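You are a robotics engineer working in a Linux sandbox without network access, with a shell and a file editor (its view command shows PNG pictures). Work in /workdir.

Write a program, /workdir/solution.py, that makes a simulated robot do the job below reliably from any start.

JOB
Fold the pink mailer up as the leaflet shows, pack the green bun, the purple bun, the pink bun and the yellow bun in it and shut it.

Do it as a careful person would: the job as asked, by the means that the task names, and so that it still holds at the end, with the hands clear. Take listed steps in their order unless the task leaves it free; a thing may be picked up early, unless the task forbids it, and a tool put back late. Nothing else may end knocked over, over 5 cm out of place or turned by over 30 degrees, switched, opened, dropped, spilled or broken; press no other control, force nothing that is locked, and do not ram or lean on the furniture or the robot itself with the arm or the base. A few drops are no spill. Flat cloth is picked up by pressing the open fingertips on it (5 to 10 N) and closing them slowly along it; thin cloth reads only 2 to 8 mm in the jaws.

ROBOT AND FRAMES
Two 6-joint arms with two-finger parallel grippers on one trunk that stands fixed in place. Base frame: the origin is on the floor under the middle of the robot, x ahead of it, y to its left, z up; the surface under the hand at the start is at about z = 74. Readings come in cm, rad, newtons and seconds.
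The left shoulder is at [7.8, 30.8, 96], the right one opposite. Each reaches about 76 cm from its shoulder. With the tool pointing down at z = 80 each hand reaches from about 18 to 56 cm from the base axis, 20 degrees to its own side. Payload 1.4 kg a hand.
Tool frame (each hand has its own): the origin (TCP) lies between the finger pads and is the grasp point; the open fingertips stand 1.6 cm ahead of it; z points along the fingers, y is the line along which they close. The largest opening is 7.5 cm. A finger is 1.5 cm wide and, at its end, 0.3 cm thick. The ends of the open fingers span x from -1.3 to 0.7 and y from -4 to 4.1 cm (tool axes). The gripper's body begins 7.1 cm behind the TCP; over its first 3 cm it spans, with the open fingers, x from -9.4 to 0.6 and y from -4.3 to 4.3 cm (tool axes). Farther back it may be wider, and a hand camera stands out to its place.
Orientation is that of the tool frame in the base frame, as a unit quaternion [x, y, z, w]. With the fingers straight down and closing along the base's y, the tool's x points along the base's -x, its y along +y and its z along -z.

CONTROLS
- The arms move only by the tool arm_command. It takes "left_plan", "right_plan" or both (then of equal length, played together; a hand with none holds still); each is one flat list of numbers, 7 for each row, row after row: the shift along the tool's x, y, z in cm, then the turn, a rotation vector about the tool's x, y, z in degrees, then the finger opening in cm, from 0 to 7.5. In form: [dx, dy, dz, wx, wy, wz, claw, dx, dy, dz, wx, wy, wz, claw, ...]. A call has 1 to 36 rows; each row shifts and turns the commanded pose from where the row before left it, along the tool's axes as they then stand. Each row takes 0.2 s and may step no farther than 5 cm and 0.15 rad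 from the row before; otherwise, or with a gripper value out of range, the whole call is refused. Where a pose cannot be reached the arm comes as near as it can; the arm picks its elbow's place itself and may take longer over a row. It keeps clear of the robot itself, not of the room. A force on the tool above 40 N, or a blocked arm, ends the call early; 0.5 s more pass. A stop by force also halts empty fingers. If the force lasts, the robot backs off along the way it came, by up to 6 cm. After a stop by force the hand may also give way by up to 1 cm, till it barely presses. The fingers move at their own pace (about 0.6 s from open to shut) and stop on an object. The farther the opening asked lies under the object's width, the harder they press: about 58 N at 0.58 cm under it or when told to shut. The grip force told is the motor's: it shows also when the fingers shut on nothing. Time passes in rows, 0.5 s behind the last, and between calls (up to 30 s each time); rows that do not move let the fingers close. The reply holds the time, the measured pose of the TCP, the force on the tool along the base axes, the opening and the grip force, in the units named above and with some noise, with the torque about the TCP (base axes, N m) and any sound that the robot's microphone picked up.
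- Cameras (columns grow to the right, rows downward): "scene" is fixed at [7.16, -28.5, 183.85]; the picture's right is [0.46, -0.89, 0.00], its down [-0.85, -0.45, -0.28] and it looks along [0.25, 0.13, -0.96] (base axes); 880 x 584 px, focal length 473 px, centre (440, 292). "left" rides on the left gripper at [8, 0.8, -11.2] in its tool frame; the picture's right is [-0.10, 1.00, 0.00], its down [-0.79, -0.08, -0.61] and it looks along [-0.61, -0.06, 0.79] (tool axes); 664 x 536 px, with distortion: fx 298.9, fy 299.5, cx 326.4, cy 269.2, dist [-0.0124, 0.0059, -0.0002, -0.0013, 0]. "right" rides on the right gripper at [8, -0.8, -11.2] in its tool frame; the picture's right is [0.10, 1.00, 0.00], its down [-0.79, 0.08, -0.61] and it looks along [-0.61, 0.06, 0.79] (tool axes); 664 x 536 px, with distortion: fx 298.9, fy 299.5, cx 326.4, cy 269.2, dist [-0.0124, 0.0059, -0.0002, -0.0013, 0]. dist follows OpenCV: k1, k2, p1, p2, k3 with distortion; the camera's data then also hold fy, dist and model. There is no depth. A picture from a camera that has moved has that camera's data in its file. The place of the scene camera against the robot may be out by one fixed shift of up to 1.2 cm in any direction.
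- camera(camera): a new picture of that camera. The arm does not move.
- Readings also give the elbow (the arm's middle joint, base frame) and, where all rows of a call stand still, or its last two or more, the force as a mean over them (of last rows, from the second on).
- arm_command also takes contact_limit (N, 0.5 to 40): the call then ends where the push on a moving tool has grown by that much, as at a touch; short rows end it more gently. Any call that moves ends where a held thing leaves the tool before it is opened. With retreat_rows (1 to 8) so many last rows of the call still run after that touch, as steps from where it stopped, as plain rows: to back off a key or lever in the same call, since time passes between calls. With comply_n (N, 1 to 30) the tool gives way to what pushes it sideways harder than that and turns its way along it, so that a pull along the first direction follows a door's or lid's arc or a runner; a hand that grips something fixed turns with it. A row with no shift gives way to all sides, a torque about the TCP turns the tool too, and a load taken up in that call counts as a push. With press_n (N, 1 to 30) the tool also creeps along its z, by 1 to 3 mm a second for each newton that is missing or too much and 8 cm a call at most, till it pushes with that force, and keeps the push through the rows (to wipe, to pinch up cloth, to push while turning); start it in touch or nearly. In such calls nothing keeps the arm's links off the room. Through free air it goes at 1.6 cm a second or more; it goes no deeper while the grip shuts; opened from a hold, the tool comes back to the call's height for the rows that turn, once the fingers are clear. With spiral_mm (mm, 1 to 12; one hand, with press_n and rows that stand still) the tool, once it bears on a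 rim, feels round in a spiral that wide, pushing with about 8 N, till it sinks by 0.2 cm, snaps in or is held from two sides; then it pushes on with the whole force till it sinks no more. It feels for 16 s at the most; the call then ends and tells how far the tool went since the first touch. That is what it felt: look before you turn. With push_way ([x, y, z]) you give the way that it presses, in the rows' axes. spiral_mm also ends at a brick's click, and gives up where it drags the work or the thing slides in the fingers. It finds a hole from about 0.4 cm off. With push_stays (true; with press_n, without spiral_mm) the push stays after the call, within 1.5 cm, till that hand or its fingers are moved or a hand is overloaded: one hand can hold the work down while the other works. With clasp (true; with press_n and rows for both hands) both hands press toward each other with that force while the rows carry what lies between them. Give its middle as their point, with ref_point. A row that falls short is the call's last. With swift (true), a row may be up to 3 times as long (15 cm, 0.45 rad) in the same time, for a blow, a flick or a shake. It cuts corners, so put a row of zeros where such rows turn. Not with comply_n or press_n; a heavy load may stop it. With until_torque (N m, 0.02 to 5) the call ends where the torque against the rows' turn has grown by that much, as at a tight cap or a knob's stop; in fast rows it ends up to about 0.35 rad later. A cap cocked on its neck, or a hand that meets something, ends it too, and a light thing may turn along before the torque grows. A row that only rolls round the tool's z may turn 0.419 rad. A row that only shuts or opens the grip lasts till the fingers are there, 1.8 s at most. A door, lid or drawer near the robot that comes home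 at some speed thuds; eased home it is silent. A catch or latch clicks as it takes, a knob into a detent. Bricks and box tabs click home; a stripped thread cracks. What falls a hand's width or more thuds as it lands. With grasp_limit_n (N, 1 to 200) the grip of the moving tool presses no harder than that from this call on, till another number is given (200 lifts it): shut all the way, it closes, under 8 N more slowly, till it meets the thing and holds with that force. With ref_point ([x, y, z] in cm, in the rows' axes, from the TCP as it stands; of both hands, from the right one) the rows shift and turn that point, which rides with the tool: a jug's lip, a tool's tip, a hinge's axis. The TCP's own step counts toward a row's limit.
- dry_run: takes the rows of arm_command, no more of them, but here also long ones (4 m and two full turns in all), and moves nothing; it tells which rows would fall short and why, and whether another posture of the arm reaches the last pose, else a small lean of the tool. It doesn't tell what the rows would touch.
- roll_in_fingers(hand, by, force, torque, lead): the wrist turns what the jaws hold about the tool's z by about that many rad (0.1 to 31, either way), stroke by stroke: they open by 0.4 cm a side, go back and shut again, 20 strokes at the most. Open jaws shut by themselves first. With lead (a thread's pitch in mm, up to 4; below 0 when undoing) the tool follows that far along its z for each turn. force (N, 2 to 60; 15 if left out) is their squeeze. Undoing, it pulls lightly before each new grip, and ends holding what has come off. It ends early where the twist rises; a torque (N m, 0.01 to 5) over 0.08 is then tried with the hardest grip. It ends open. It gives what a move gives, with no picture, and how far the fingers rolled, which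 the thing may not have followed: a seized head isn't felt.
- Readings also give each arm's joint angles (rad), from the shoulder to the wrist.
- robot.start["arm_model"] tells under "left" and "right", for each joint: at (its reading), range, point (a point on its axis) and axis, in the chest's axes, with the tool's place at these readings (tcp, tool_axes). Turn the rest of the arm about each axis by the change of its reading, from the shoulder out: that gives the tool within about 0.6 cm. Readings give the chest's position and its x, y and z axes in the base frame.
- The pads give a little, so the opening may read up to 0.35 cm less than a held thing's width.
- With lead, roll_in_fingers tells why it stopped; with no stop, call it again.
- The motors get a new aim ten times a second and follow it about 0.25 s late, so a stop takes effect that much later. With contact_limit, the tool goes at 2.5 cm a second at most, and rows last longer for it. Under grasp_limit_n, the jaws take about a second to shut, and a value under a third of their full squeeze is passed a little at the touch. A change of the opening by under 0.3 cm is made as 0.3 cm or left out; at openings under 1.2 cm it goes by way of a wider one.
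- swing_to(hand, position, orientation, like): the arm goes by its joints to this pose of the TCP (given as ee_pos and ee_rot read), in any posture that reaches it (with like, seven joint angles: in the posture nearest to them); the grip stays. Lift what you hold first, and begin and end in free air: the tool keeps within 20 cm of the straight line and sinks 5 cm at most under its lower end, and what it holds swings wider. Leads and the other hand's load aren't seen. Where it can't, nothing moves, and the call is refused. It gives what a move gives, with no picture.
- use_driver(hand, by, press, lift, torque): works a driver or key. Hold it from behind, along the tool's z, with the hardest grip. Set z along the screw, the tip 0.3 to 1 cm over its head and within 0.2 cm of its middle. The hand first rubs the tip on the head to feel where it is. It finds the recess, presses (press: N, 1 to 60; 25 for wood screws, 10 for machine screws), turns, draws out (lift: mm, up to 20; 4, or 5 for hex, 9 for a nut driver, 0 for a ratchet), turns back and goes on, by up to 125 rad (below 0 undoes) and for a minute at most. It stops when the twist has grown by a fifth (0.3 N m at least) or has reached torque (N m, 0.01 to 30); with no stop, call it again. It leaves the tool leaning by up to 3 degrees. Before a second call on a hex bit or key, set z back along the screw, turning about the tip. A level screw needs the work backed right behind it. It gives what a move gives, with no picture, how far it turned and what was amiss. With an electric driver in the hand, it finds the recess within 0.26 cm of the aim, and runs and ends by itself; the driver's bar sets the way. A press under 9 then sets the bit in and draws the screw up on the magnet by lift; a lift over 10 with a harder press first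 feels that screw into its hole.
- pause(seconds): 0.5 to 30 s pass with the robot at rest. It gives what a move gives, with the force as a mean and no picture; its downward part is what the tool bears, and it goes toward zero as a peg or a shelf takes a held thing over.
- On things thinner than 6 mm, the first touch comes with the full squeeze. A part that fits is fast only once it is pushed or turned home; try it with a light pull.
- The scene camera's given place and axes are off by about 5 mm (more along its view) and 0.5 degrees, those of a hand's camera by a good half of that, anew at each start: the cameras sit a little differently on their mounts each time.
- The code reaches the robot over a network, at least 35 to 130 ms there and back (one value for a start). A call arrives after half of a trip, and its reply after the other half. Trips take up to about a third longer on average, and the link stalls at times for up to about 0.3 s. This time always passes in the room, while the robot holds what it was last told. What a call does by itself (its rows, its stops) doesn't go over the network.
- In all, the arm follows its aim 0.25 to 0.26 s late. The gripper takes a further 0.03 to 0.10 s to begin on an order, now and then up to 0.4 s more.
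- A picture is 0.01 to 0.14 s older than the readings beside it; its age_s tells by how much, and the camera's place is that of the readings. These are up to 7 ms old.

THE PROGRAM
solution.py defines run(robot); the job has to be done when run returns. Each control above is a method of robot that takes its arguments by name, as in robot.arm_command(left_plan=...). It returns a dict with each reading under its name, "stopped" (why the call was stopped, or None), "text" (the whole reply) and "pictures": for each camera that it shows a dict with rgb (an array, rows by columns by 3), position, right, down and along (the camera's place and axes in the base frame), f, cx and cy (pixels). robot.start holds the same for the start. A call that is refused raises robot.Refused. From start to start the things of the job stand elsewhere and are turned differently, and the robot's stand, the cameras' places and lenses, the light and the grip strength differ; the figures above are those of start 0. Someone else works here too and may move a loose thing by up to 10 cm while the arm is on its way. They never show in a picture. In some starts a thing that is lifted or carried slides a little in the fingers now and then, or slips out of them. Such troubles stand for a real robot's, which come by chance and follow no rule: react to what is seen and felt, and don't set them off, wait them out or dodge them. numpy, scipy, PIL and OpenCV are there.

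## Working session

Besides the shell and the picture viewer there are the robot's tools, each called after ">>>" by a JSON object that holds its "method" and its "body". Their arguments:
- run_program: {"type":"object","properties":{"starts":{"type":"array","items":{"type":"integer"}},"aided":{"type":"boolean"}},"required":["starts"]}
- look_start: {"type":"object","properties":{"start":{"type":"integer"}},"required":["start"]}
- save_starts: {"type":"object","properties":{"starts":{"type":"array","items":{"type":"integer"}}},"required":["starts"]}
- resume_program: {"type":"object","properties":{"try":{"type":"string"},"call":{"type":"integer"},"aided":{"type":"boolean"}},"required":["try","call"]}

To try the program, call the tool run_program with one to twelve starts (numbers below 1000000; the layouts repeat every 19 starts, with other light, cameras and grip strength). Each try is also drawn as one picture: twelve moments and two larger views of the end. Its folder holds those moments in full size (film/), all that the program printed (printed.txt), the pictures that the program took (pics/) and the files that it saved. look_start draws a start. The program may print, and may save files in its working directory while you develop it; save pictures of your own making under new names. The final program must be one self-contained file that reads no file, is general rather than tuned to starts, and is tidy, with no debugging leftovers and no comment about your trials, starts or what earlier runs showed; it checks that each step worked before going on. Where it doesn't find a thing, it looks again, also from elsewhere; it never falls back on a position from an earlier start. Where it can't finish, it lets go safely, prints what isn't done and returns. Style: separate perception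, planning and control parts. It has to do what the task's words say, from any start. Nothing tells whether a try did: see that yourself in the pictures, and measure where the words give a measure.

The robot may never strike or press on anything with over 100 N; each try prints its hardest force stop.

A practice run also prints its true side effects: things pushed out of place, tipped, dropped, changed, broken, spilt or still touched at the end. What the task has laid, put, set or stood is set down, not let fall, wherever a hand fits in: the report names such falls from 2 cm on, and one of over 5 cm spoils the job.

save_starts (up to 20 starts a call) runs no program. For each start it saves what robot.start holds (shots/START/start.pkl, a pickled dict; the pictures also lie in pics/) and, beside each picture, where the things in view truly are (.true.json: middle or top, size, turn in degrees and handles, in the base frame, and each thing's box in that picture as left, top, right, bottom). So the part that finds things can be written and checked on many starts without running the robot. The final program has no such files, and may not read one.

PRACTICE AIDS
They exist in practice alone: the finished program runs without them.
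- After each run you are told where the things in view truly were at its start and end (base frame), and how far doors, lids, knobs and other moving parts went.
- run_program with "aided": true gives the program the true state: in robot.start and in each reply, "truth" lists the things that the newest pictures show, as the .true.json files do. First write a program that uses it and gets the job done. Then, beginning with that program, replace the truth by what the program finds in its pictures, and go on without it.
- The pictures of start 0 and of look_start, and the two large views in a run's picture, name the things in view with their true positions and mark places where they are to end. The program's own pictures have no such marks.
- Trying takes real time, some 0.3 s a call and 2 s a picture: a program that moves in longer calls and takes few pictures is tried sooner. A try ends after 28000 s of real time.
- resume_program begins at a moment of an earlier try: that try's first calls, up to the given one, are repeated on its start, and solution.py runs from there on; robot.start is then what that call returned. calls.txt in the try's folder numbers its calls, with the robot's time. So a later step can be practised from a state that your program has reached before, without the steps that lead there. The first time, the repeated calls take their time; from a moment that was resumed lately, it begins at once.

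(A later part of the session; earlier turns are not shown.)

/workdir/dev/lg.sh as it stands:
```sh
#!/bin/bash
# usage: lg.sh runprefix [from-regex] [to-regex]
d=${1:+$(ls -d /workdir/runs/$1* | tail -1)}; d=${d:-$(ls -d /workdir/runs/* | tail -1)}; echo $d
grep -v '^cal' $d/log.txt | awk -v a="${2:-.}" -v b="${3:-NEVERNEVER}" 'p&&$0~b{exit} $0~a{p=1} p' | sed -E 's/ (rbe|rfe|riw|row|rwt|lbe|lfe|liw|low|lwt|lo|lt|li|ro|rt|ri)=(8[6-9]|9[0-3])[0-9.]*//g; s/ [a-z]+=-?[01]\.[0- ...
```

```bash
cd /workdir/dev; sed -n 110,180p src/20_mailer.py; sed -n 270,328p src/37_plan.py; sed -n 1,197p src/32_track.py
```

```text
        self.angles = dict(dict.fromkeys(SHAPES, 0.0), **(angles or {}))
        self._frames = {"base": pose @ shift(HALF_DEPTH, 0, 0) @ turn("y", self.angles["base"]) @ shift(-HALF_DEPTH, 0, 0)}

    def folded(self, changes):
        return Mailer(self.pose, dict(self.angles, **changes))

    def moved(self, pose):
        return Mailer(pose, self.angles)

    def locked(self):
        """The panels of the ends that are rolled over, and the walls that they hold."""
        ends = tuple(side for side in HANDS if self.angles[side + " top"] + self.angles[side + " inner"] > 170)
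        return [name for name in SHAPES if name.startswith(ends) and not name.endswith("wing")] + ["front", "back"] * bool(ends)

    def holds(self, bun):
        return bool(self.locked() and (np.abs(apply(inverse(self.pose), bun.pose[:3, 3])[:2]) < (HALF_DEPTH, HALF_LENGTH)).all())

    def frame(self, name):
        """Takes a panel's points from the flat blank to the base frame."""
        if name not in self._frames:
            self._frames[name] = self.frame(HINGES[name][0]) @ crease(name, self.angles[name])
        return self._frames[name]

    def frames(self):
        return np.array([self.frame(name) for name in SHAPES])

    def dots(self, without=()):
        """Points all over the card."""
        return np.vstack([apply(self.frame(name), DOTS[name]) for name in SHAPES if name not in without])

    def crossings(self, eye, points):
        """For each panel and point: how far before the point the line of sight meets the panel; minus infinity if it doesn't."""
        found = []
        for frame, face in zip(map(inverse, self.frames()), FACES):
            start = apply(frame, eye)
            way = apply(frame, points) - start
            share = (CARD / 2 - start[2]) / np.where(np.abs(way[:, 2]) < 1e-6, 1e-6, way[:, 2])
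            hit = start[:2] + way[:, :2] * share[:, None]
            meets = ((hit @ face[:, :2].T + face[:, 2]).max(1) < 0) & (share > 0)
            found.append(np.where(meets, (1 - share) * np.linalg.norm(way, axis=1), -np.inf))
        return np.array(found)


BUN, BUN_HEIGHT = 4.8, 4.0
BUN_ORDER = ("green", "purple", "pink", "yellow")


class Bun:
    """A bun in its pack: the level frame under its middle, and how far it has toppled about that frame's y."""
    DOTS = block(np.linspace(-BUN / 2, BUN / 2, 5), np.linspace(-BUN / 2, BUN / 2, 5), np.linspace(0, BUN_HEIGHT, 4))

    def __init__(self, pose, toppled=0):
        self.pose, self.toppled = pose, toppled
        self.length, self.height = (BUN_HEIGHT, BUN) if toppled == 90 else (BUN, BUN_HEIGHT)

    def moved(self, change):
        return Bun(change @ self.pose, self.toppled)

    def frame(self, tilt=0):
        """The pack's own frame, in the middle of its foot. With a tilt, the pack stands on an edge."""
        edge = np.sign(tilt) * self.length / 2
        middle = self.pose @ place((edge, 0, 0), turn("y", tilt), (edge, 0, -self.height / 2))
        return middle @ turn("y", self.toppled) @ shift(0, 0, -BUN_HEIGHT / 2)

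    def dots(self):
        return apply(self.frame(), self.DOTS)

    def apart_from(self, others):
        return all(np.linalg.norm((self.pose - other.pose)[:2, 3]) > 3.5 for other in others)


    return ridge_row(hand, mailer, lid, tuck, ON_TUCK, np.degrees(np.arctan2(span[2], span[0])), np.linalg.norm(span) - 2 * PAD)


def closing_rows(hand, mailer):
    """The way that shuts the lid: (pose, opening, the fingertip that steers: 1 for the front one, -1 for the rear one, 0 for none)."""
    first = mailer.angles["lid"], mailer.angles["tuck"] - 3
    astride = [first] + [row for row in ((5, 52), (14, 63), (21, 74)) if sum(row) > sum(first) + 7]
    wedged = [row for row in ((25, 82, 1.0), (28, 88, 0.8), (30, 94, 0.5), (32, 100, 0.2), (33, 105, 0)) if sum(row) > sum(first) + 7]
    rows = [(*ridge_row(hand, mailer, *row, ON_TUCK, np.interp(sum(row), (42, 95), (10, -2)), 6.5), 1) for row in astride]
    rows += [(*wedge_row(hand, mailer, *row), 1) for row in wedged]
    rows += [(*wedge_row(hand, mailer, *row), -1) for row in ((35, 110), (40, 112), (46, 113), (52, 113), (58, 113))]
    return rows + [(*ridge_row(hand, mailer, lid, 0, -ON_LID, lean, opening), -1 * (lid < 85)) for lid, lean, opening in
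                   ((63, 35, 3.7), (68, 32, 3.7), (73, 22, 3.9), (78, 10, 4.2), (84, 4, 4.4), (89, 0, 4.4), (93, 0, 4.4))]


def end_state(hand, mailer, outer, rolled):
    """The mailer with one end's outer wall raised and its inner wall rolled over by so much in all."""
    return mailer.folded({hand + " outer": outer, hand + " top": rolled / 2, hand + " inner": rolled / 2})


def end_push_row(hand, mailer, outer, rolled, reach, lean, along=-0.5):
    """The shut fingertips under the inner wall, `reach` beyond its crease."""
    s = SIDE[hand]
    point = apply(inverse(mailer.pose) @ end_state(hand, mailer, outer, rolled).frame(hand + " inner"), (along, s * (19.8 + reach), 0))
    return mailer.pose @ place(point, upright(hand, 0, 28, lean), (-0.3, -s * 0.47, TIP)), 0.0


def roll_row(hand, mailer, outer, rolled, reach, along=-0.5):
    """One fingertip on the inner wall, `reach` beyond its crease, and the other on the outer wall."""
    s = SIDE[hand]
    inner = apply(inverse(mailer.pose) @ end_state(hand, mailer, outer, rolled).frame(hand + " inner"), (along, s * (19.8 + reach), 0))
    low = min(4.3, inner[2])
    inward, up = HALF_LENGTH + CARD / 2 + low * cosd(outer) - s * inner[1], inner[2] - low * sind(outer)
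    lean = np.degrees(np.arctan2(up, inward))
    span = np.hypot(inward, up) - 0.4 * sind(lean)
    return mailer.pose @ place(inner, upright(hand, 0, 28, lean), (-0.3, -s * (span / 2 + 0.3 * sind(lean)), TIP)), span


ROLL = ((82, 40, 4.4), (84, 55, 4.4), (85, 75, 4.4), (85, 95, 4.4), (85, 110, 4.5), (85, 125, 4.7), (86, 140, 5.0), (87, 155, 5.3),
        (88, 162, 5.3))


def ears_pose(hand, mailer, height):
    """The fingers astride both ears of the hand's own end."""
    return mailer.pose @ place((0.15, SIDE[hand] * 12.5, height), upright(hand, 0, 35))


def seat_pose(hand, mailer, height):
    """The shut fingertips over the top of a rolled end wall."""
    return mailer.pose @ place((0, SIDE[hand] * 12.3, height), upright(hand, 0, 28), (0.65, 0, TIP))


def watch_poses(hand, point):
    """Places from which the hand's camera has the point well in view."""
    for around, height, far in itertools.product((50, 70, 30, 90), (24, 30), (20, 14)):
        way = np.array([cosd(around), -SIDE[hand] * sind(around), 0])
        yield place(point - far * way + (0, 0, height), aim(0.45 * way + (0, 0, -1), -way))


def _rims():
    """Points on the rims of all panels: panel, point, outward way, the panel beyond it or -1 at a cut edge."""
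    names, rows = list(SHAPES), []
    for index, polygon in enumerate(SHAPES.values()):
        turning = np.sign(cv2.contourArea(polygon.astype(np.float32), oriented=True))
        for point, way in zip(*along_rim(polygon, 0.6)):
            out = turning * np.array([way[1], -way[0]])
            beyond = [i for i, name in enumerate(names) if i != index and
                      cv2.pointPolygonTest(SHAPES[name].astype(np.float32), tuple(point + 0.14 * out), False) > 0]
            rows.append((index, *point, *out, beyond[0] if beyond else -1))
    rows = np.array(rows)
    return rows[:, 0].astype(int), rows[:, 1:3], rows[:, 3:5], rows[:, 5].astype(int)


RIM_PANEL, RIM_POINT, RIM_OUT, RIM_BEYOND = _rims()


class Outline:
    """The edges of the modelled mailer that a camera should see, and how they look in its picture."""

    def __init__(self, view, mailer, only=SHAPES):
        self.view = view
        frames, eye = mailer.frames(), view.pose[:3, 3]
        eyes = np.einsum("kji,kj->ki", frames[:, :3, :3], eye - frames[:, :3, 3])
        above = eyes[:, 2] > CARD / 2
        cut = RIM_BEYOND < 0
        toward = eyes[RIM_PANEL] - np.c_[RIM_POINT, np.full(len(cut), CARD / 2)]
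        side_shows = cut & (np.einsum("ij,ij->i", toward[:, :2], RIM_OUT) > 0.3 * np.linalg.norm(toward, axis=1))
        tucked = [name for name in mailer.locked() if name.endswith("ear")]
        wanted = np.isin(RIM_PANEL, [list(SHAPES).index(name) for name in only if name not in tucked])
        near = np.flatnonzero(wanted & (cut | (above[RIM_PANEL] != above[RIM_BEYOND])))
        far = np.flatnonzero(wanted & side_shows)
        rim, is_far = np.r_[near, far], np.r_[np.zeros(len(near), bool), np.ones(len(far), bool)]
        self.panel = RIM_PANEL[rim]
        up = np.where(above[self.panel] != is_far, 1.0, -1.0)
        self.flat = np.c_[RIM_POINT[rim], CARD / 2 * (1 + up)]
        out = np.c_[RIM_OUT[rim], np.zeros(len(rim))]
        points = self.points(frames)
        self.pixels, depth = view.project(points)
        way = view.project(self.points(frames, np.cross(out, (0, 0, 0.05))))[0] - self.pixels
        self.length = np.minimum(np.linalg.norm(way, axis=1) / 0.05 * depth / view.f, 1.0)
        self.normal = way[:, ::-1] * (1, -1) / (np.linalg.norm(way, axis=1)[:, None] + 1e-9)
        darker = np.where(side_shows[rim, None], np.outer(-up, (0, 0, 1)), out)
        darker = view.project(self.points(frames, 0.05 * darker))[0] - self.pixels
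        self.normal *= np.sign(np.einsum("ij,ij->i", darker, self.normal))[:, None]
        self.scale = view.f / np.maximum(depth, 1)
        others = np.arange(len(frames))[:, None] != self.panel
        hidden = others & (mailer.crossings(eye, points) > 0.35)
        on_card = others & (mailer.crossings(eye, points + 0.15 * up[:, None] * frames[self.panel, :3, 2]) > -np.inf)
        keep = view.holds(self.pixels, 6) & (depth > 4) & (self.length > 0.25) & ~hidden.any(0) & (~is_far | on_card.any(0))
        for name in ("panel", "flat", "pixels", "normal", "length", "scale"):
            setattr(self, name, getattr(self, name)[keep])

    def points(self, frames, offset=0.0):
        return np.einsum("nij,nj->ni", frames[self.panel, :3, :3], self.flat + offset) + frames[self.panel, :3, 3]

    def strengths(self, reach):
        """Offsets along each edge's normal (pixels), and how much each looks like the card's border."""
        steps = np.arange(-reach - 3, reach + 8.1, 1.0)
        pixels = self.pixels[:, None] + steps[:, None] * self.normal[:, None]
        light, pink, dull = (sample(layer, pixels) for layer in (self.view.light, self.view.pink, self.view.dull))

        def at(layer, offset):
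            return layer[:, 3 + offset:layer.shape[1] - 8 + offset]

        fall = at(light, -1) - at(light, 1)
        change = np.maximum(fall, -0.5 * fall) + 0.12 * (at(pink, -1) - at(pink, 1))
        change = np.where(self.view.holds(at(pixels, 0), 2), change, 0)
        padded = np.pad(change, ((0, 0), (1, 1)), mode="edge")
        peak = (change >= padded[:, :-2]) & (change >= padded[:, 2:])
        bend = np.minimum(padded[:, :-2] - 2 * change + padded[:, 2:], -1e-6)
        offsets = at(steps[None], 0) + np.clip(0.5 * (padded[:, :-2] - padded[:, 2:]) / bend, -0.5, 0.5)
        robot = np.minimum(at(dull, 4), at(dull, 8))
        return offsets, peak * np.clip((change - 0.04) / 0.16, 0, 1) * at(pink, -3) * (1 - robot)

    def covered(self):
        """Edge points before which there is neither card nor table."""
        inside = self.pixels - 3 * self.normal
        return sample(self.view.pink, inside) + sample(self.view.wood, inside) < 0.3

    def faint(self):
        """How far each edge point has card on both of its sides, where it shows only by shade."""
        return sample(self.view.pink, self.pixels - 4 * self.normal) * sample(self.view.pink, self.pixels + 5 * self.normal)

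    def support(self, slack=0.12):
        """How well the picture bears out each edge point, from 0 to 1."""
        spread = np.hypot(0.9, slack * self.scale)[:, None]
        offsets, strength = self.strengths(int(2.5 * spread.max(initial=1)) + 1)
        return (strength * np.exp(-0.5 * (offsets / spread) ** 2)).max(1, initial=0)


def silhouette_score(views, mailer, centre):
    """Card less table inside the mailer's silhouette, in square cm at this centre."""
    score = 0.0
    corners = [apply(mailer.frame(name), np.c_[polygon, np.full(len(polygon), CARD / 2)]) for name, polygon in SHAPES.items()]
    for view in views:
        pixels, depth = view.project(np.vstack(corners))
        mask = np.zeros(view.votes.shape, np.uint8)
        for polygon in np.split(np.round((pixels - 1.5) * 4).astype(np.int32), np.cumsum([len(c) for c in corners[:-1]])):
            cv2.fillPoly(mask, [polygon], 1, shift=4)
        score += float((view.votes * mask).sum()) * (4 * np.linalg.norm(view.pose[:3, 3] - centre) / view.f) ** 2
    return score


def search_mailer(views, mailer):
    """The place on the table, within a hand's width or two, at which the silhouette fits best."""
    centre = mailer.pose[:3, 3]
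    for step in (6, 4, 3, 2, 1.2, 0.7, 0.4):
        tried = [mailer.moved(mailer.pose @ shift(step * i, step * j, 0) @ turn("z", 2.5 * step * k))
                 for i in (0, -1, 1) for j in (0, -1, 1) for k in (0, -1, 1)]
        mailer = max(tried, key=lambda m: silhouette_score(views, m, centre))
    return mailer


def scan_of(name, low, high, step=3.0):
    """The angles to try for one crease."""
    return [{name: float(angle)} for angle in np.arange(low, high + 0.1, step)]


def scan_of_end(side):
    """The states in which an end may rest after it has been rolled over more or less."""
    rolls = ((0, 0), (20, 5), (45, 10), (50, 35), (45, 60), (36, 73))
    states = [(outer, *roll) for outer in range(30, 70, 6) for roll in rolls] + [(89, 90, 90)]
    return [dict(zip((side + " outer", side + " top", side + " inner"), state)) for state in states]


def best_of_scan(views, mailer, scan):
    """The mailer in that state of the scan which the pictures bear out best; in doubt, near the expected one."""
    carried = [name for name in SHAPES if set(scan[0]) & set(lineage(name))]

    def score(state):
        outlines = [Outline(view, state, carried) for view in views]
        edges = sum(((o.support(0.18) - 0.3 + 0.15 * o.faint()) * o.length)[~o.covered()].sum() for o in outlines)
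        expected = all(abs(state.angles[name] - mailer.angles[name]) < 12 for name in scan[0])
        return edges + 0.35 * silhouette_score(views, state, mailer.pose[:3, 3]) + 1.2 * expected

    return max(map(mailer.folded, scan), key=score)


class Fit:
    """The mailer's model pulled onto the edges in some pictures.

    Unknowns: the mailer's place on the table, its creases, and a small error of each camera's pose.
    """
    CAMERA_SPREAD = np.array([0.12, 0.12, 0.12, 0.3, 0.3, 0.3])

    def __init__(self, views, mailer, spreads, place_spread=(0.7, 0.7, 2.0), reaches=(0.9, 0.6, 0.35, 0.2, 0.12, 0.1)):
        self.views, self.first, self.names = views, mailer, list(spreads)
        self.told = [view.pose for view in views]
        spread = np.concatenate([place_spread, list(spreads.values())] + [self.CAMERA_SPREAD] * len(views))
        x = np.zeros(len(spread))
        for reach in reaches:
            slope, miss = self._linearise(x, spread, reach)
            normal = slope.T @ slope + np.eye(len(x))
            x = x + spread * np.linalg.solve(normal, slope.T @ miss - x / spread)
        self.mailer, cameras = self._model(x)
        support, panels = [], []
        for view, camera, told in zip(views, cameras, self.told):
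            view.pose = camera
            outline = Outline(view, self.mailer)
            support.append(outline.support()[~outline.covered()])
            panels.append(outline.panel[~outline.covered()])
            view.pose = told
        self.cameras, self.support, self.panels = cameras, np.concatenate(support), np.concatenate(panels)

    def share(self, names=SHAPES):
        """The share of these panels' visible edges that was found, and the length of those edges (cm)."""
        chosen = self.support[np.isin(self.panels, [list(SHAPES).index(n) for n in names])]
        return (float(chosen.mean()) if len(chosen) else 0.0), 0.6 * len(chosen)

    def _model(self, x):
        angles = {name: self.first.angles[name] + change for name, change in zip(self.names, x[3:])}
        mailer = self.first.folded(angles).moved(self.first.pose @ shift(x[0], x[1], 0) @ turn("z", x[2]))
        return mailer, [told @ twist(e) for told, e in zip(self.told, x[3 + len(self.names):].reshape(-1, 6))]

    def _linearise(self, x, spread, reach):
        mailer, cameras = self._model(x)
        nudged = [self._model(x + 0.01 * spread * e) for e in np.eye(len(x))]
        nudged = [(m.frames(), c) for m, c in nudged]
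        slopes, misses = [], []
        for i, view in enumerate(self.views):
            view.pose = cameras[i]
            outline = Outline(view, mailer)
            view.pose = self.told[i]
            width = np.hypot(1.0, reach * outline.scale)[:, None]
            offsets, strength = outline.strengths(int(min(2.5 * width.max(initial=1), 45)) + 1)
            weights = strength * np.exp(-0.5 * (offsets / width) ** 2)
            total = weights.sum(1) + 1e-9
            miss = (weights * offsets).sum(1) / total
            scatter = (weights * (offsets - miss[:, None]) ** 2).sum(1) / total
            trust = np.sqrt(outline.length * total / (total + 0.3) / (1 + (0.08 * outline.scale) ** 2 + 2 * scatter)) / 1.5
            moved = np.array([view.project(outline.points(frames), c[i])[0] - outline.pixels for frames, c in nudged])
            slopes.append(np.einsum("knj,nj->nk", moved, outline.normal) / 0.01 * trust[:, None])
            misses.append(miss * trust)
        return np.vstack(slopes), np.concatenate(misses)
```

```bash
cd /workdir/dev; W=230 ./lg.sh 083_start31 'raise the front and back walls 0' 'checkpoint back' | head -60; echo; W=230 ./lg.sh 083_start43 'pack the green bun 0' 'pack the purple bun 0' | head -60
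```

```text
/workdir/runs/083_start31
## raise the front and back walls 0
scoop left 1.21
t123 #99 hold 0.06 r p 7.9 -6.9 1.9 e -0.01 0.10 0.67 F 0 -1 13 | (29.2 -5.6 27) 
t125 #101 see l 28.74 -6.24 27.3 moved [ 0.12 -0.24 -0.02] share 0.92/72  | (29.2 -5.6 27) 
t127 #102 table -0.07 l p 7.8 15.7 1.9 e -0.10 0.10 0.43 F 1 1 19 | (29.2 -5.6 27) 
t132 #103 poked l p 7.9 12.4 5.0 e -0.04 0.09 -0.07 F 0 -0 -1 | (29.2 -5.6 27)
t133 #105 see l 28.78 -6.25 27.3 moved [ 0.03 -0.03  0.01] share 0.92/74  | (29.2 -5.6 27)
XX Setback('the crease of the left back ear stands at only 0 degrees') raise_walls:2219 lift_back_wall:2152 poke:2141 expect:2103
## raise the front and back walls 1
t138 #108 see s 28.75 -6.22 27.3 moved [-0.01  0.04  0.01] share 0.89/139 lbe=3 | (29.2 -5.6 27)
t145 #113 see lrs 28.48 -6.12 27.2 moved [-0.2   0.22 -0.09] share 0.91/481  | (29.2 -5.6 27)
scoop left 1.21
t153 #116 hold 0.09 r p 7.9 -6.9 2.0 e 0.05 0.10 0.68 F 3 1 12 | (29.2 -5.6 27) 
t156 #118 see l 28.76 -6.25 27.3 moved [ 0.19 -0.25  0.13] share 0.92/73  | (29.2 -5.6 27)
  !! call 119 ['stopped in row 4 (left hand): the force on the tool passed its limit at 40 N (the readings are from after the stop); the commanded pose is now the measured one']
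XX Setback('the arm was stopped: stopped in row 4 (left hand): the force on the tool passed its limit at 40 N (the readings are from after the stop); the commanded pose is now the measured one') raise_walls:2219 lift_back_wall:215
## raise the front and back walls 2
t162 #122 see s 28.78 -6.20 27.3 moved [ 0.04  0.03 -0.04] share 0.87/132 lbe=3 | (29.2 -5.6 27)
t169 #127 see lrs 28.49 -6.09 27.2 moved [-0.2   0.23 -0.05] share 0.91/470  | (29.2 -5.6 27)
scoop left 1.21
t177 #130 hold 0.03 r p 8.0 -6.8 1.9 e 0.13 0.22 0.68 F 1 1 16 | (29.2 -5.6 27) 
t180 #132 see l 28.77 -6.25 27.4 moved [ 0.17 -0.27  0.12] share 0.91/72  | (29.2 -5.6 27)
t182 #133 table -0.12 l p 7.7 15.7 1.8 e -0.16 0.05 0.38 F 2 3 25 | (29.2 -5.6 27)
t186 #134 poked l p 7.7 13.9 4.5 e -0.24 1.57 -0.49 F 1 4 0 | (29.2 -5.6 27) lbe=34.1
t187 #136 see l 28.84 -6.20 27.4 moved [0.09 0.01 0.02] share 0.91/74 lbe=12 | (29.2 -5.6 27) lbe=12.0
t193 #139 pinch 0.20 l p 8.3 14.7 2.6 e -0.10 0.05 0.06 F -0 0 0 | (29.2 -5.6 27) lbe=47.8
stand [34 -4  0] [28.  4. -3.] 1.24
t199 #142 led w 0.20 l p 8.5 14.5 2.7 e 0.07 -0.13 0.08 F -2 0 0 | (28.9 -3.7 4) lbe=47.5
t203 #143 led w 0.20 l p 3.7 14.9 3.7 e -0.72 -0.22 0.01 F -0 1 4 | (28.6 -4.3 6 tilt1) bw=68.9 lbe=31.1
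t211 #145 led w 0.20 l p 6.4 15.0 3.8 e 0.03 -0.14 0.11 F -1 1 -0 | (29.1 -4.0 4) bw=41.6 lbe=34.7
stand [35 -6  8] [35. -6.  8.] 1.50
t215 #146 led w 0.20 l p 6.4 15.0 4.0 e 0.04 -0.13 0.18 F -1 -1 -0 | (35.6 6.1 -7 tilt1) bw=40.3 lbe=34.7
t217 #147 led w 0.20 l p 5.1 14.8 3.9 e -0.06 -0.28 0.13 F 1 1 3 | (35.8 5.8 -5) bw=58.8 lbe=33.0
t221 #149 see r 35.42 4.96 -5.5 moved [ 0.51 -0.96  2.22] share 0.81/141 b=59 lbe=35 | (35.9 5.8 -5) lbe=32.6
t226 #153 pinch 0.20 r p 7.1 -15.9 3.9 e -0.21 0.07 0.09 F 2 -2 4 | (35.8 5.9 -5) lbe=32.7
t232 #156 led w 0.20 r p 5.6 -15.9 4.2 e -0.66 0.11 0.08 F 2 -1 3 | (35.2 6.0 -6) bw=72.3
stand [37  0  0] [37.  0.  0.] 1.50
t234 #157 led w 0.20 r p 5.3 -15.7 4.4 e -0.95 0.31 0.09 F -1 0 2 | (36.6 1.6 -2 tilt1) bw=70.4
t238 #158 led w 0.23 r p 1.6 -15.1 3.8 e -0.74 0.85 0.51 F -2 0 8 | (35.9 2.1 2 tilt4) bw=136.2 fw=3.4 rbe=-10.5 rlw=-4.7 row=2.2
t238 #159 peak r p 1.6 -15.1 3.8 e -0.74 0.85 0.51 F -2 0 8 | (35.9 2.1 2 tilt4) bw=136.6 fw=3.2 rbe=-10.6 rlw=-4.9 row=2.2
t251 #161 led w 0.20 r p 5.6 -15.9 4.4 e -0.39 0.14 0.08 F -1 -0 2 | (36.8 1.5 0) bw=78.2

/workdir/runs/083_start43
## pack the green bun 0
stand [33  0  0] [33.  0.  0.] 1.50
t564 #347 led w 0.21 r p -5.4 -9.5 5.4 e -0.20 -0.25 0.21 F -1 -1 -0 | (33.1 -0.1 0) bw=89.5 fw=89.2 riw=85.5
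t565 #348 led w 0.21 r p -5.3 -9.3 5.3 e -0.07 -0.01 0.23 F 1 -0 1 | (32.9 -0.1 0) bw=89.5 fw=89.4 riw=85.5
t569 #353 see lrs 32.52 -0.42 0.4 moved [-0.07 -0.21 -0.35] share 0.63/665 f=89 b=89 | (32.9 -0.1 0) fw=89.4
pick green 1.00 left 0 0 0 False
sight green 45.40 42.64 -14.0 0 0.90
sight green 45.34 42.77 -14.0 0 0.90
sight green 45.38 42.54 -14.0 0 0.90
t580 #360 bun w 4.78 f 5.5 l p 13.0 43.0 3.4 e 0.14 -0.03 -0.10 F -0 0 1 | (32.9 -0.1 0) fw=89.4 riw=85.5
    green bun [45.9, 42.7, 76.0] in box [13.  42.8  2. ] yaw -14 tilt 0
  !! call 365 ['stopped in row 1 (left hand): the force on the tool passed its limit at 42 N (the readings are from after the stop); the commanded pose is now the measured one']
XX Setback('the arm was stopped: stopped in row 1 (left hand): the force on the tool passed its limit at 42 N (the readings are from after the stop); the commanded pose is now the measured one') pack:2640 set_bun_down:2543 settle:
## pack the green bun 1
siding green 0.65 50.00 45.00 -90.0
t608 #371 set w 4.78 l p 17.7 45.5 2.5 e -0.08 -0.08 -0.75 F -1 -1 4 | (33.1 -8.2 0) bw=89.5 fw=89.4 riw=85.6
    green bun [50.5, 43.9, 76.0] in box [17.4 52.1  2. ] yaw 1 tilt 0
t611 #376 see sr 32.90 -8.58 0.3 moved [ 0.33 -8.16 -0.08] share 0.62/548 f=89 b=89 | (33.1 -8.2 0) bw=89.5 fw=89.4 riw=85.6
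t617 #381 see lrs 32.86 -8.51 0.6 moved [-0.04  0.07  0.33] share 0.61/675 f=89 b=89 | (33.1 -8.2 0) fw=89.4 riw=85.6
pick green 1.00 left 0 0 0 False
sight green 50.03 43.99 -88.0 0 0.89
sight green 50.02 43.77 -88.0 0 0.88
sight green 49.93 43.90 -88.0 0 0.84
t630 #391 bun w 4.81 f 5.2 l p 17.7 52.7 2.7 e -0.01 0.05 -0.84 F 0 -0 1 | (33.1 -8.2 0) bw=89.5 fw=89.4 riw=85.6
    green bun [50.5, 43.9, 76.0] in box [17.4 52.1  2. ] yaw 1 tilt 0
  !! call 394 ['stopped in row 15 (left hand): the held thing left the tool; the commanded pose is now the measured one']
XX Setback('the arm was stopped: stopped in row 15 (left hand): the held thing left the tool; the commanded pose is now the measured one') pack:2639 move:1806 play:1789
## pack the green bun 2
t642 #397 see sr 32.97 -8.60 0.6 moved [ 0.11 -0.09 -0.02] share 0.62/368 f=89 b=89 | (33.1 -8.2 0) bw=89.5 fw=89.4
t645 #402 see lrs 32.87 -8.56 0.6 moved [-0.1   0.04  0.  ] share 0.62/647 f=89 b=89 | (33.1 -8.2 0) fw=89.4 riw=85.6
    seen right 34.40 0.74 -86.0 90 ['green'] 0.75
    seen right 34.40 0.64 -87.0 90 ['green'] 0.74
    seen right 76.49 -20.10 7.0 0 ['yellow'] 0.36
    seen left 34.66 0.22 6.0 0 ['yellow'] 0.45
    seen left 34.64 0.26 11.0 0 ['yellow'] 0.44
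    seen left 34.69 0.24 5.0 0 ['yellow'] 0.44
t656 #409 see ls 32.99 -8.59 0.9 moved [ 0.12 -0.03  0.32] share 0.55/255 f=89 b=89 | (33.1 -8.2 0) bw=89.5 fw=89.4
    seen left 34.39 0.08 -84.1 90 ['green'] 0.74
found green 34.39 0.08 -84.1 90 in box 1.54 8.64 -85.0 False
t668 #414 drag 0.04 [-1.33 -0.51  0.  ] l p 1.1 8.9 6.7 e 0.02 -0.04 0.54 F -2 -0 5 | (33.1 -8.2 0) bw=89.5 fw=89.4 riw=85.6
t670 #415 dragged l p -0.3 8.4 6.7 e 0.37 0.08 0.33 F 2 -1 2 | (33.1 -8.2 0) bw=89.5 fw=89.4 riw=85.6
t672 #419 see ls 33.01 -8.60 0.9 moved [ 0.02 -0.02 -0.02] share 0.56/255 f=89 b=89 | (33.1 -8.2 0) bw=89.5 fw=89.4
    seen left 33.16 -0.31 -82.1 90 ['green'] 0.75
found green 33.16 -0.31 -82.1 90 in box 0.27 8.29 -83.0 False
    green bun [33.3, 0.4, 76.7] in box [0.2 8.6 2.7] yaw 5 tilt 90
pick green 0.80 right 0 90 90 True
t692 #427 bun w 4.89 f 5.2 r p 0.4 7.9 4.5 e 0.12 -0.06 -0.09 F -0 -0 1 | (33.2 -8.2 0) bw=89.1 fw=89.3 riw=85.9
    green bun [33.4, 0.5, 76.8] in box [0.2 8.7 2.8] yaw 8 tilt 90
siding green -3.08 50.00 -45.00 -90.0
t714 #432 set w 4.86 r p 16.4 -37.1 4.2 e 0.01 -0.11 0.08 F 0 -0 0 | (33.2 -8.2 0) bw=89.1 riw=85.9
    green bun [49.8, -44.1, 76.4] in box [ 16.6 -35.9   2.4] yaw 0 tilt 90
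pick green 0.69 right -12 90 0 False
sight green 49.98 -44.81 -90.0 90 0.78
sight green 49.96 -44.61 -90.0 90 0.78
sight green 49.99 -45.13 -90.0 90 0.61
t734 #446 bun w 4.78 f 5.9 r p 16.8 -37.3 3.7 e 0.42 -0.99 0.12 F 1 1 10 | (33.2 -8.2 0) bw=89.1 riw=85.9
    green bun [50.3, -44.3, 76.4] in box [ 17.1 -36.1   2.4] yaw 0 tilt 90
siding green -2.91 50.00 -45.00 -90.0
t742 #452 set w 4.78 r p 16.3 -36.4 2.9 e -0.11 0.02 0.13 F 0 1 3 | (33.2 -8.2 0) bw=89.1 riw=85.9
```

```bash
cd /workdir/dev; cat src/70_pack.py; cat devtail.py | head -150
```

```text
class Packer(Hands):
    """Moves the buns."""
    SOFT_GRIP, ASKEW = 3.0, BUN + 0.35

    def __init__(self, robot):
        super().__init__(robot)
        self.loads, self.hints = {}, []

    def missing_buns(self):
        known = (*self.world.buns, *self.world.packed, *(pick.colour for pick in self.loads.values()))
        return [colour for colour in BUN_ORDER if colour not in known]

    def note_bun(self, colour, bun):
        world = self.world
        note("found", colour, pose3(bun.pose), bun.toppled, "in box", pose3(inverse(self.mailer.pose) @ bun.pose), sits_well(world, bun))  # DEV
        if sits_well(world, bun):
            world.packed[colour] = bun.moved(inverse(self.mailer.pose))
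        else:
            world.buns[colour] = bun

    def bun_finder(self, view):
        world = self.world
        arms = [world.arm(hand, self.rig.goal(hand), 3.0) for hand in HANDS if hand != view.name]
        return BunFinder(view, self.mailer, world.standing(), [ball for arm in arms if arm is not None for ball in zip(*arm)])

    def spot_buns(self, *cameras):
        for camera in cameras:
            if self.missing_buns():
                found, doubtful = self.bun_finder(self.rig.look(camera)).find(self.missing_buns(), tray=False)
                self.hints += doubtful
                for colour, bun in found.items():
                    self.note_bun(colour, bun)

    def look_into_tray(self, hand):
        self.go(hand, tray_lookout(hand, self.mailer), 7.5)
        fit = self.observe([hand])
        fit.views[0].pose = fit.cameras[0]
        for colour, bun in self.bun_finder(fit.views[0]).find(self.missing_buns(), tray=True)[0].items():
            self.note_bun(colour, bun)
        self.stand_by(hand)

    def find_buns(self):
        """Look for the buns whose places aren't known: with the cameras as they stand, in the tray, then from all over the table."""
        self.spot_buns(*CAMERAS[::-1])
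        for hand in HANDS:
            if self.missing_buns() and self.mailer.locked() and self.world.hand_score(hand, self.mailer, tray_lookout(hand, self.mailer), 7.5) > 0:
                self.look_into_tray(hand)
        for hand, pose in itertools.takewhile(lambda _: self.missing_buns(), lookouts(self.world, self.hints)):
            if self.world.hand_score(hand, self.mailer, pose, 7.5) > 0.5:
                self.go(hand, pose, 7.5)
                self.idle.add(hand)
                self.spot_buns(hand, "scene")
        self.hints.clear()
        if self.missing_buns():
            raise Setback("the %s bun was not found" % self.missing_buns()[0])

    def sight_bun(self, hand, colour, within, postures):
        """Correct a bun's place from the hand's camera. It is a setback if that is by over so many cm, or if the bun lies otherwise."""
        if not self.world.sees(hand, self.rig.at(hand), self.world.buns[colour]):
            return
        guess = self.world.buns.pop(colour)
        bun, score = self.bun_finder(self.rig.look(hand)).fit(guess, 3.0, postures)
        note("sight", colour, pose3(bun.pose), bun.toppled, score)  # DEV
        if score > 0.34:
            self.world.buns[colour] = bun
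        else:
            self.hints.append(guess)
        change = untwist(inverse(guess.pose) @ bun.pose)
        if score <= 0.34 or np.linalg.norm(change[:2]) > within or abs(change[5]) > 55 or bun.toppled != guess.toppled:
            raise Setback("the %s bun is not as it was seen" % colour)

    def reach_for_bun(self, pick):
        """Bring the open fingers round a bun on the table, checking on the way that it is still there."""
        rig, buns, hand, colour = self.rig, self.world.buns, pick.hand, pick.colour
        self.go(hand, buns[colour].pose @ pick.look, pick.opening)
        self.sight_bun(hand, colour, 4.5, (0, 90, 180))
        pose = within_reach(self.world, hand, buns[colour].pose @ pick.grip)
        rig.move(hand, shift(0, 0, 0.4) @ pose @ shift(0, 0, -3.5), step=2.5)
        rig.retrim(hand, (1, 1, 1))
        self.sight_bun(hand, colour, 1.0, [buns[colour].toppled])
        rig.move(hand, pose, step=1.5)
        rig.settle(hand, 0.2)
        self.sight_bun(hand, colour, 1.0, [buns[colour].toppled])

    def reach_into_tray(self, pick):
        self.go(pick.hand, pick.grip @ shift(0, 0, -7), pick.opening)
        self.rig.move(pick.hand, pick.grip @ shift(0, 0, -3), step=1.5)
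        self.rig.settle(pick.hand)
        self.rig.move(pick.hand, pick.grip, step=0.7)
        self.rig.look(pick.hand)  # DEV

    def pick_bun(self, pick):
        rig, buns, hand, colour = self.rig, self.world.buns, pick.hand, pick.colour
        note("pick", colour, pick.score, hand, pick.lean, buns[colour].toppled, pick.toppled, pick.in_tray)  # DEV
        (self.reach_into_tray if pick.in_tray else self.reach_for_bun)(pick)
        pose = rig.goal(hand)
        rig.move(hand, pose, 0.0, rest=8, grasp_limit_n=self.SOFT_GRIP)
        for _ in range(3):
            if rig.width(hand) > self.ASKEW:
                show(self, hand, "bun w %.2f f %.1f" % (rig.width(hand), rig.state[hand + "_grasp_force"]))  # DEV
                rig.move(hand, pose, rig.width(hand) + 0.6, rest=2, holding=False)
                rig.move(hand, pose, 0.0, rest=8)
        show(self, hand, "bun w %.2f f %.1f" % (rig.width(hand), rig.state[hand + "_grasp_force"]))  # DEV
        buntruth(self, colour)  # DEV
        del buns[colour]
        self.loads[hand] = pick
        rig.move(hand, shift(0, 0, 7.5 if pick.in_tray else 2.5) @ pose @ shift(0, 0, -max(pick.lean - 30, 0) / 25), step=1.0, rest=2)
        self.check_load(hand)

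    def holds_bun(self, hand):
        return hand in self.loads and 3.6 < self.rig.width(hand) < 6.3

    def check_load(self, hand):
        if not self.holds_bun(hand):
            raise Setback("the %s bun is not in the hand" % self.loads.pop(hand).colour)

    def set_bun_down(self, hand, pose, spare):
        """Lower the held bun till the tool is at this pose, open the fingers by so much and draw back."""
        rig = self.rig
        rig.move(hand, shift(0, 0, 0.6) @ pose, step=1.5)
        rig.settle(hand)
        rig.move(hand, shift(0, 0, -0.2) @ pose, step=0.4)
        show(self, hand, "set w %.2f" % rig.width(hand))  # DEV
        self.check_load(hand)
        rig.move(hand, rig.goal(hand), rig.width(hand) + spare, rest=3, holding=False)
        del self.loads[hand]
        rig.move(hand, pose @ shift(0, 0, -7), step=1.5, holding=False)

    def put_aside(self, hand):
        """Set the held bun down at the side of the table."""
        self.check_load(hand)
        pick = self.loads[hand]
        bun = best_siding(self.world, pick, self.rig.at(hand))
        self.go(hand, shift(0, 0, 2.5) @ bun.pose @ pick.leave, load=3.4)
        self.set_bun_down(hand, bun.pose @ pick.leave, 2.5)
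        self.world.buns[pick.colour] = bun
        self.rig.look(hand)  # DEV
        buntruth(self, pick.colour)  # DEV

    def handy(self, colour):
        """Can this bun be packed from where and as it is?"""
        bun = self.world.buns[colour]
        return not bun.toppled and not self.mailer.holds(bun) and best_pick(self.world, colour, PACK_LEANS).score > 0.4

    def tidy(self, picks):
        """Move aside the bun that is the easiest to take."""
        pick = max(picks, key=lambda pick: pick.score)
        self.pick_bun(pick)
        self.put_aside(pick.hand)
        self.park(pick.hand)

    def drag_bun(self, colour):
        """Slide a bun that has fallen into the tray clear of the walls, with the fingertips on its top."""
        rig, (hand, pose, way) = self.rig, plan_drag(self.world, self.world.buns[colour])
        self.go(hand, shift(0, 0, 4) @ pose, 0.0)
        rig.settle(hand)
        del self.world.buns[colour]
        higher = rig.touch_down(hand, pose)
        show(self, hand, "drag %.2f %s" % (higher, way))  # DEV
        rig.move(hand, [shift(0, 0, higher - 0.25) @ pose, shift(*way + 0.4 * unit(way) + (0, 0, higher - 0.25)) @ pose], step=0.4, rest=1)
        show(self, hand, "dragged")  # DEV
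        self.lift_off(hand)
        self.look_into_tray(hand)
        buntruth(self, colour)  # DEV

    def make_handy(self, colour):
        """Bring a bun that is toppled, or hard to take, one step nearer to being packed."""
        self.release_all()
        bun, pick = self.world.buns[colour], tidying_pick(self.world, colour)
        if pick.in_tray and np.linalg.norm(plan_drag(self.world, bun)[2]) > 0.6 and (pick.score < 0.75 or not bun.toppled):
            self.drag_bun(colour)
            self.find_buns()
        else:
            self.tidy([pick])

    def clear_table(self):
        """Set aside the buns that are in the way of the folding, or can't be packed from where they are."""
        self.find_buns()
        for _ in range(len(BUN_ORDER) + 2):
            waiting = [colour for colour, bun in self.world.buns.items() if in_the_way(bun) or not self.handy(colour)]
            if waiting:
                self.tidy([tidying_pick(self.world, colour) for colour in waiting])

    def centre_tray(self):
        """Bring the tray to where each bun that is left can be put in."""
        def poses(hand):
            count = sum(hand_for(bun.pose) == hand for bun in self.world.buns.values())
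            berths = best_berth(self.world, hand, count - 1) if count else None
            return lambda m: [] if berths is None else [packing_poses(hand, m, 10, *berths)[i] for i in (0, 3, 5)]

        holder = next(iter(self.grips), OTHER[hand_for(self.mailer.pose)])
        self.present(self.steady(holder), poses(OTHER[holder]), (33, 0, 0), staying=False, own_poses=poses(holder))

    def pack(self, colour):
        rig, world = self.rig, self.world
        self.find_buns()
        for _ in range(6):
            if colour in world.buns and not self.handy(colour):
                self.make_handy(colour)
        if colour in world.packed:
            return
        if self.mailer.holds(world.buns[colour]):
            raise Setback("the %s bun lies badly in the mailer" % colour)
        hand = hand_for(world.buns[colour].pose)
        berths = best_berth(world, hand, sum(hand_for(bun.pose) == hand for bun in world.buns.values()) - 1)
        pick = best_pick(world, colour, PACK_LEANS[2:] if SIDE[hand] * berths[1] < -5 else PACK_LEANS)
        if self.grips or world.reach_score(hand, self.mailer, packing_poses(hand, self.mailer, pick.lean, *berths)) < 0.3:
            self.centre_tray()
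        self.pick_bun(pick)
        if rig.width(hand) > self.ASKEW:
            raise Setback("the %s bun sits askew in the hand" % colour)
        beside, *over, low, there = packing_poses(hand, self.mailer, pick.lean, *berths)
        self.make_room(hand, [over[-1], there])
        self.go(hand, beside, load=3.4)
        rig.retrim(hand, (1, 1, 1))
        self.check_load(hand)
        rig.move(hand, [*over, low], step=1.5)
        self.set_bun_down(hand, there, 0.9)
        self.look_into_tray(hand)
        buntruth(self, colour)  # DEV
        if colour not in world.packed:
            raise Setback("the %s bun does not sit well in the mailer" % colour)


# ---------------------------------------------------------------- development aids
import pickle, os, time, json
np.set_printoptions(precision=2, suppress=True, linewidth=220)
def note(*a):
    with open('log.txt', 'a') as f: f.write(' '.join('%.2f' % x if isinstance(x, float) else str(x) for x in a) + '\n')
def views_px(v, cal, tips):
    l = apply(inverse(cal.mount()), FINGERTIPS); return ((tips - l[:, :2] / l[:, 2:]) * v.f).ravel()
class Spy:
    def __init__(s, robot, n=0):
        s.r = robot; s.n = n; s.start = robot.start; s.Refused = robot.Refused; s.truth = {}; s.now = []; s.t = 0; s.see(robot.start)
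    def see(s, r):
        if r.get('truth'):
            s.now = r['truth']
            for t in r['truth']: s.truth[t['name']] = t
        s.t = r.get('t', s.t)
    def __getattr__(s, k):
        f = getattr(s.r, k)
        def call(**kw):
            r = f(**kw); s.n += 1; s.see(r)
            if k not in ('camera', 'dry_run'):
                extra = [l[:170] for l in r['text'].split('\n') if not l.startswith(('t:', 'left_', 'right_', 'chest', 'left joints allow', 'right joints allow', 'stops so far'))]
                if extra: note('  !! call', s.n, extra)
            return r
        return call
def ang(job):
    spy = job.rig.robot; ab = lambda n: ''.join(x[0] for x in n.replace('pink mailer ', '').split())
    m = spy.truth.get('pink mailer')
    if m is None: return ''
    return '(%.1f %.1f %.0f%s) ' % (m['centre'][0], m['centre'][1], (m['yaw'] + 180) % 180 - 90, ' tilt%d' % m['tilt'] if m['tilt'] else '') + ' '.join('%s=%.1f' % (ab(t['name']), t['now']) for t in sorted(spy.now, key=lambda t: t['name']) if abs(t.get('now', 0)) > 0.7)
def pose3(p): return '%.2f %.2f %.1f'%(p[0,3],p[1,3],yaw_of(p))
def abbr(n): return ''.join(x[0] for x in n.split())
def show(job, h, tag='', spot=(0, 0, 0)):
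    rig = job.rig; Fi = inverse(job.mailer.pose); p = apply(Fi @ rig.at(h), spot); c = apply(Fi @ rig.goal(h), spot); f = Fi[:3, :3] @ rig.force(h)
    r = Fi[:3,:3] @ rig.goal(h)[:3,:3] @ untwist(inverse(rig.goal(h)) @ rig.at(h))[3:]
    note('t%d #%d'%(rig.robot.t,rig.robot.n), tag, h[0], 'p %.1f %.1f %.1f' % tuple(p), 'e %.2f %.2f %.2f' % tuple(p - c), 'r %.1f %.1f %.1f'%tuple(r), 'F %.0f %.0f %.0f' % tuple(f), '|', ang(job))
def report(job, views, fit):
    m=fit.mailer; spy=job.rig.robot
    note('t%d #%d see'%(spy.t,spy.n), ''.join(v.name[0] for v in views), pose3(m.pose), 'moved', untwist(inverse(job.mailer.pose)@m.pose)[[0,1,5]], 'share %.2f/%d'%fit.share(), ' '.join('%s=%.0f'%(abbr(n),a) for n,a in m.angles.items() if abs(a)>2.5), '|', ang(job))
    for v,c in zip(views,fit.cameras):
        told=v.pose; v.pose=c; o=Outline(v,m); s=o.support(); cov=o.covered(); v.pose=told; im=v.rgb[...,::-1].copy()
        for p,ss,cc in zip(o.pixels,s,cov):
            cv2.circle(im,tuple(int(x) for x in np.round(p*16)),18,(160,160,160) if cc else (0,200,0) if ss>0.5 else (255,0,0) if ss>0.2 else (0,0,255),-1,cv2.LINE_AA,4)
        cv2.imwrite('fit_%03d_%s.jpg'%(spy.n,v.name),im)
    pickle.dump((job.mailer,m,[(v.name,v.pose,v.lens,v.dist,cv2.imencode('.png',v.rgb)[1],job.rig.card_colour[v.name]) for v in views],tang(job)),open('obs_%03d.pkl'%spy.n,'wb'))
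def true_buns(job):
    for n,t in job.rig.robot.truth.items():
        if n.endswith(' bun'): job.world.buns[n.split()[0]]=on_table(t['centre'][0],t['centre'][1],t['yaw'])
def guarded(f):
    def run(robot):
        try: f(robot)
        except Exception:
            import traceback; note(traceback.format_exc())
    return run
def save(job, name):
    spy = job.rig.robot; job.rig.robot = None
    pickle.dump((job.__dict__, spy.n), open('ck_%s.pkl' % name, 'wb')); job.rig.robot = spy
    note('== checkpoint', name, 'call', spy.n, 't', float(spy.t), ang(job))
class _U(pickle.Unpickler):
    def find_class(s, m, n): return globals()[n] if n in globals() and not m.startswith(('numpy', 'scipy', 'builtins')) else super().find_class(m, n)
def load(robot, run, name):
    d, n = _U(open('/workdir/runs/%s/ck_%s.pkl' % (run, name), 'rb')).load()
    job = Job.__new__(Job); job.__dict__.update(d); job.rig.robot = Spy(robot, n); job.mailer = Mailer(job.mailer.pose, job.mailer.angles)
    if not hasattr(job.world,'table_sides'): job.world.table_sides={h:58 for h in HANDS}
    if not hasattr(job.rig,'trim'): job.rig.trim={h:np.zeros(3) for h in HANDS}
    for k,v in dict(idle=set(),grips={},loads={},hints=[],packed=[],locked_ends=set()).items(): job.__dict__.setdefault(k,v)
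    job.rig.__dict__.setdefault('clicks',0)
    job.world.__dict__.setdefault('packed',{})
    job.world.buns={c:(b if isinstance(b,Bun) else Bun(b)) for c,b in job.world.buns.items()}
    return job
TN = {'front': 'front wall', 'back': 'back wall', 'lid': 'lid', 'tuck': 'tuck flap'}
for _s in HANDS: TN.update({_s+' front ear': _s+' front ear', _s+' back ear': _s+' back ear', _s+' wing': _s+' lid wing', _s+' outer': _s+' outer wall', _s+' top': _s+' wall top', _s+' inner': _s+' inner wall'})
def tang(job):
    tr = job.rig.robot.truth
    return {k: float(tr['pink mailer '+v]['now']) for k, v in TN.items() if 'pink mailer '+v in tr}
import sys, types
_m = types.ModuleType('solmod'); sys.modules['solmod'] = _m
for _k, _v in list(globals().items()):
    if isinstance(_v, type) and _v.__module__ == __name__: _v.__module__ = 'solmod'; setattr(_m, _k, _v)
def margin(job,h,p):
    q=job.rig.cal[h].joints_for(p)
    return -99 if q is None else np.degrees(np.minimum(q-JOINT_LOW,JOINT_HIGH-q).min())
def resync(job, robot, n):
    rig=job.rig; rig.state=robot.start; rig.robot.n=n
    for h in HANDS: rig.aim[h]=rig.read(h); rig.opening[h]=0.0 if rig.width(h)<0.7 else min(7.5,rig.width(h))
def buntruth(job, colour=''):
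    tr=job.rig.robot.truth; m=tr.get('pink mailer')
    if m is None: return
    M=on_table(m['centre'][0],m['centre'][1],(m['yaw']+180)%180-90)
    for t in job.rig.robot.now:
        if t['name'].endswith(colour+' bun') and 'goal' not in t['name']: note('   ',t['name'],t['centre'],'in box',apply(inverse(M),t['centre']),'yaw %.0f'%((t['yaw']-m['yaw']+45)%90-45),'tilt',t['tilt'])
def trace():
    import traceback; e=sys.exc_info()[1]; note('XX',repr(e),' '.join('%s:%d'%(x.name,x.lineno) for x in traceback.extract_tb(e.__traceback__)[1:]))
def step_no(job,what): return [i for i,s in enumerate(job.steps()) if what in s[0]][0]
def again(job,what,stop=None):
    i=step_no(job,what); steps=list(job.steps())
    job.recover(steps[i][3])
    for s in steps[i:None if stop is None else step_no(job,stop)]: job.persist(*s)
    job.finish()
```

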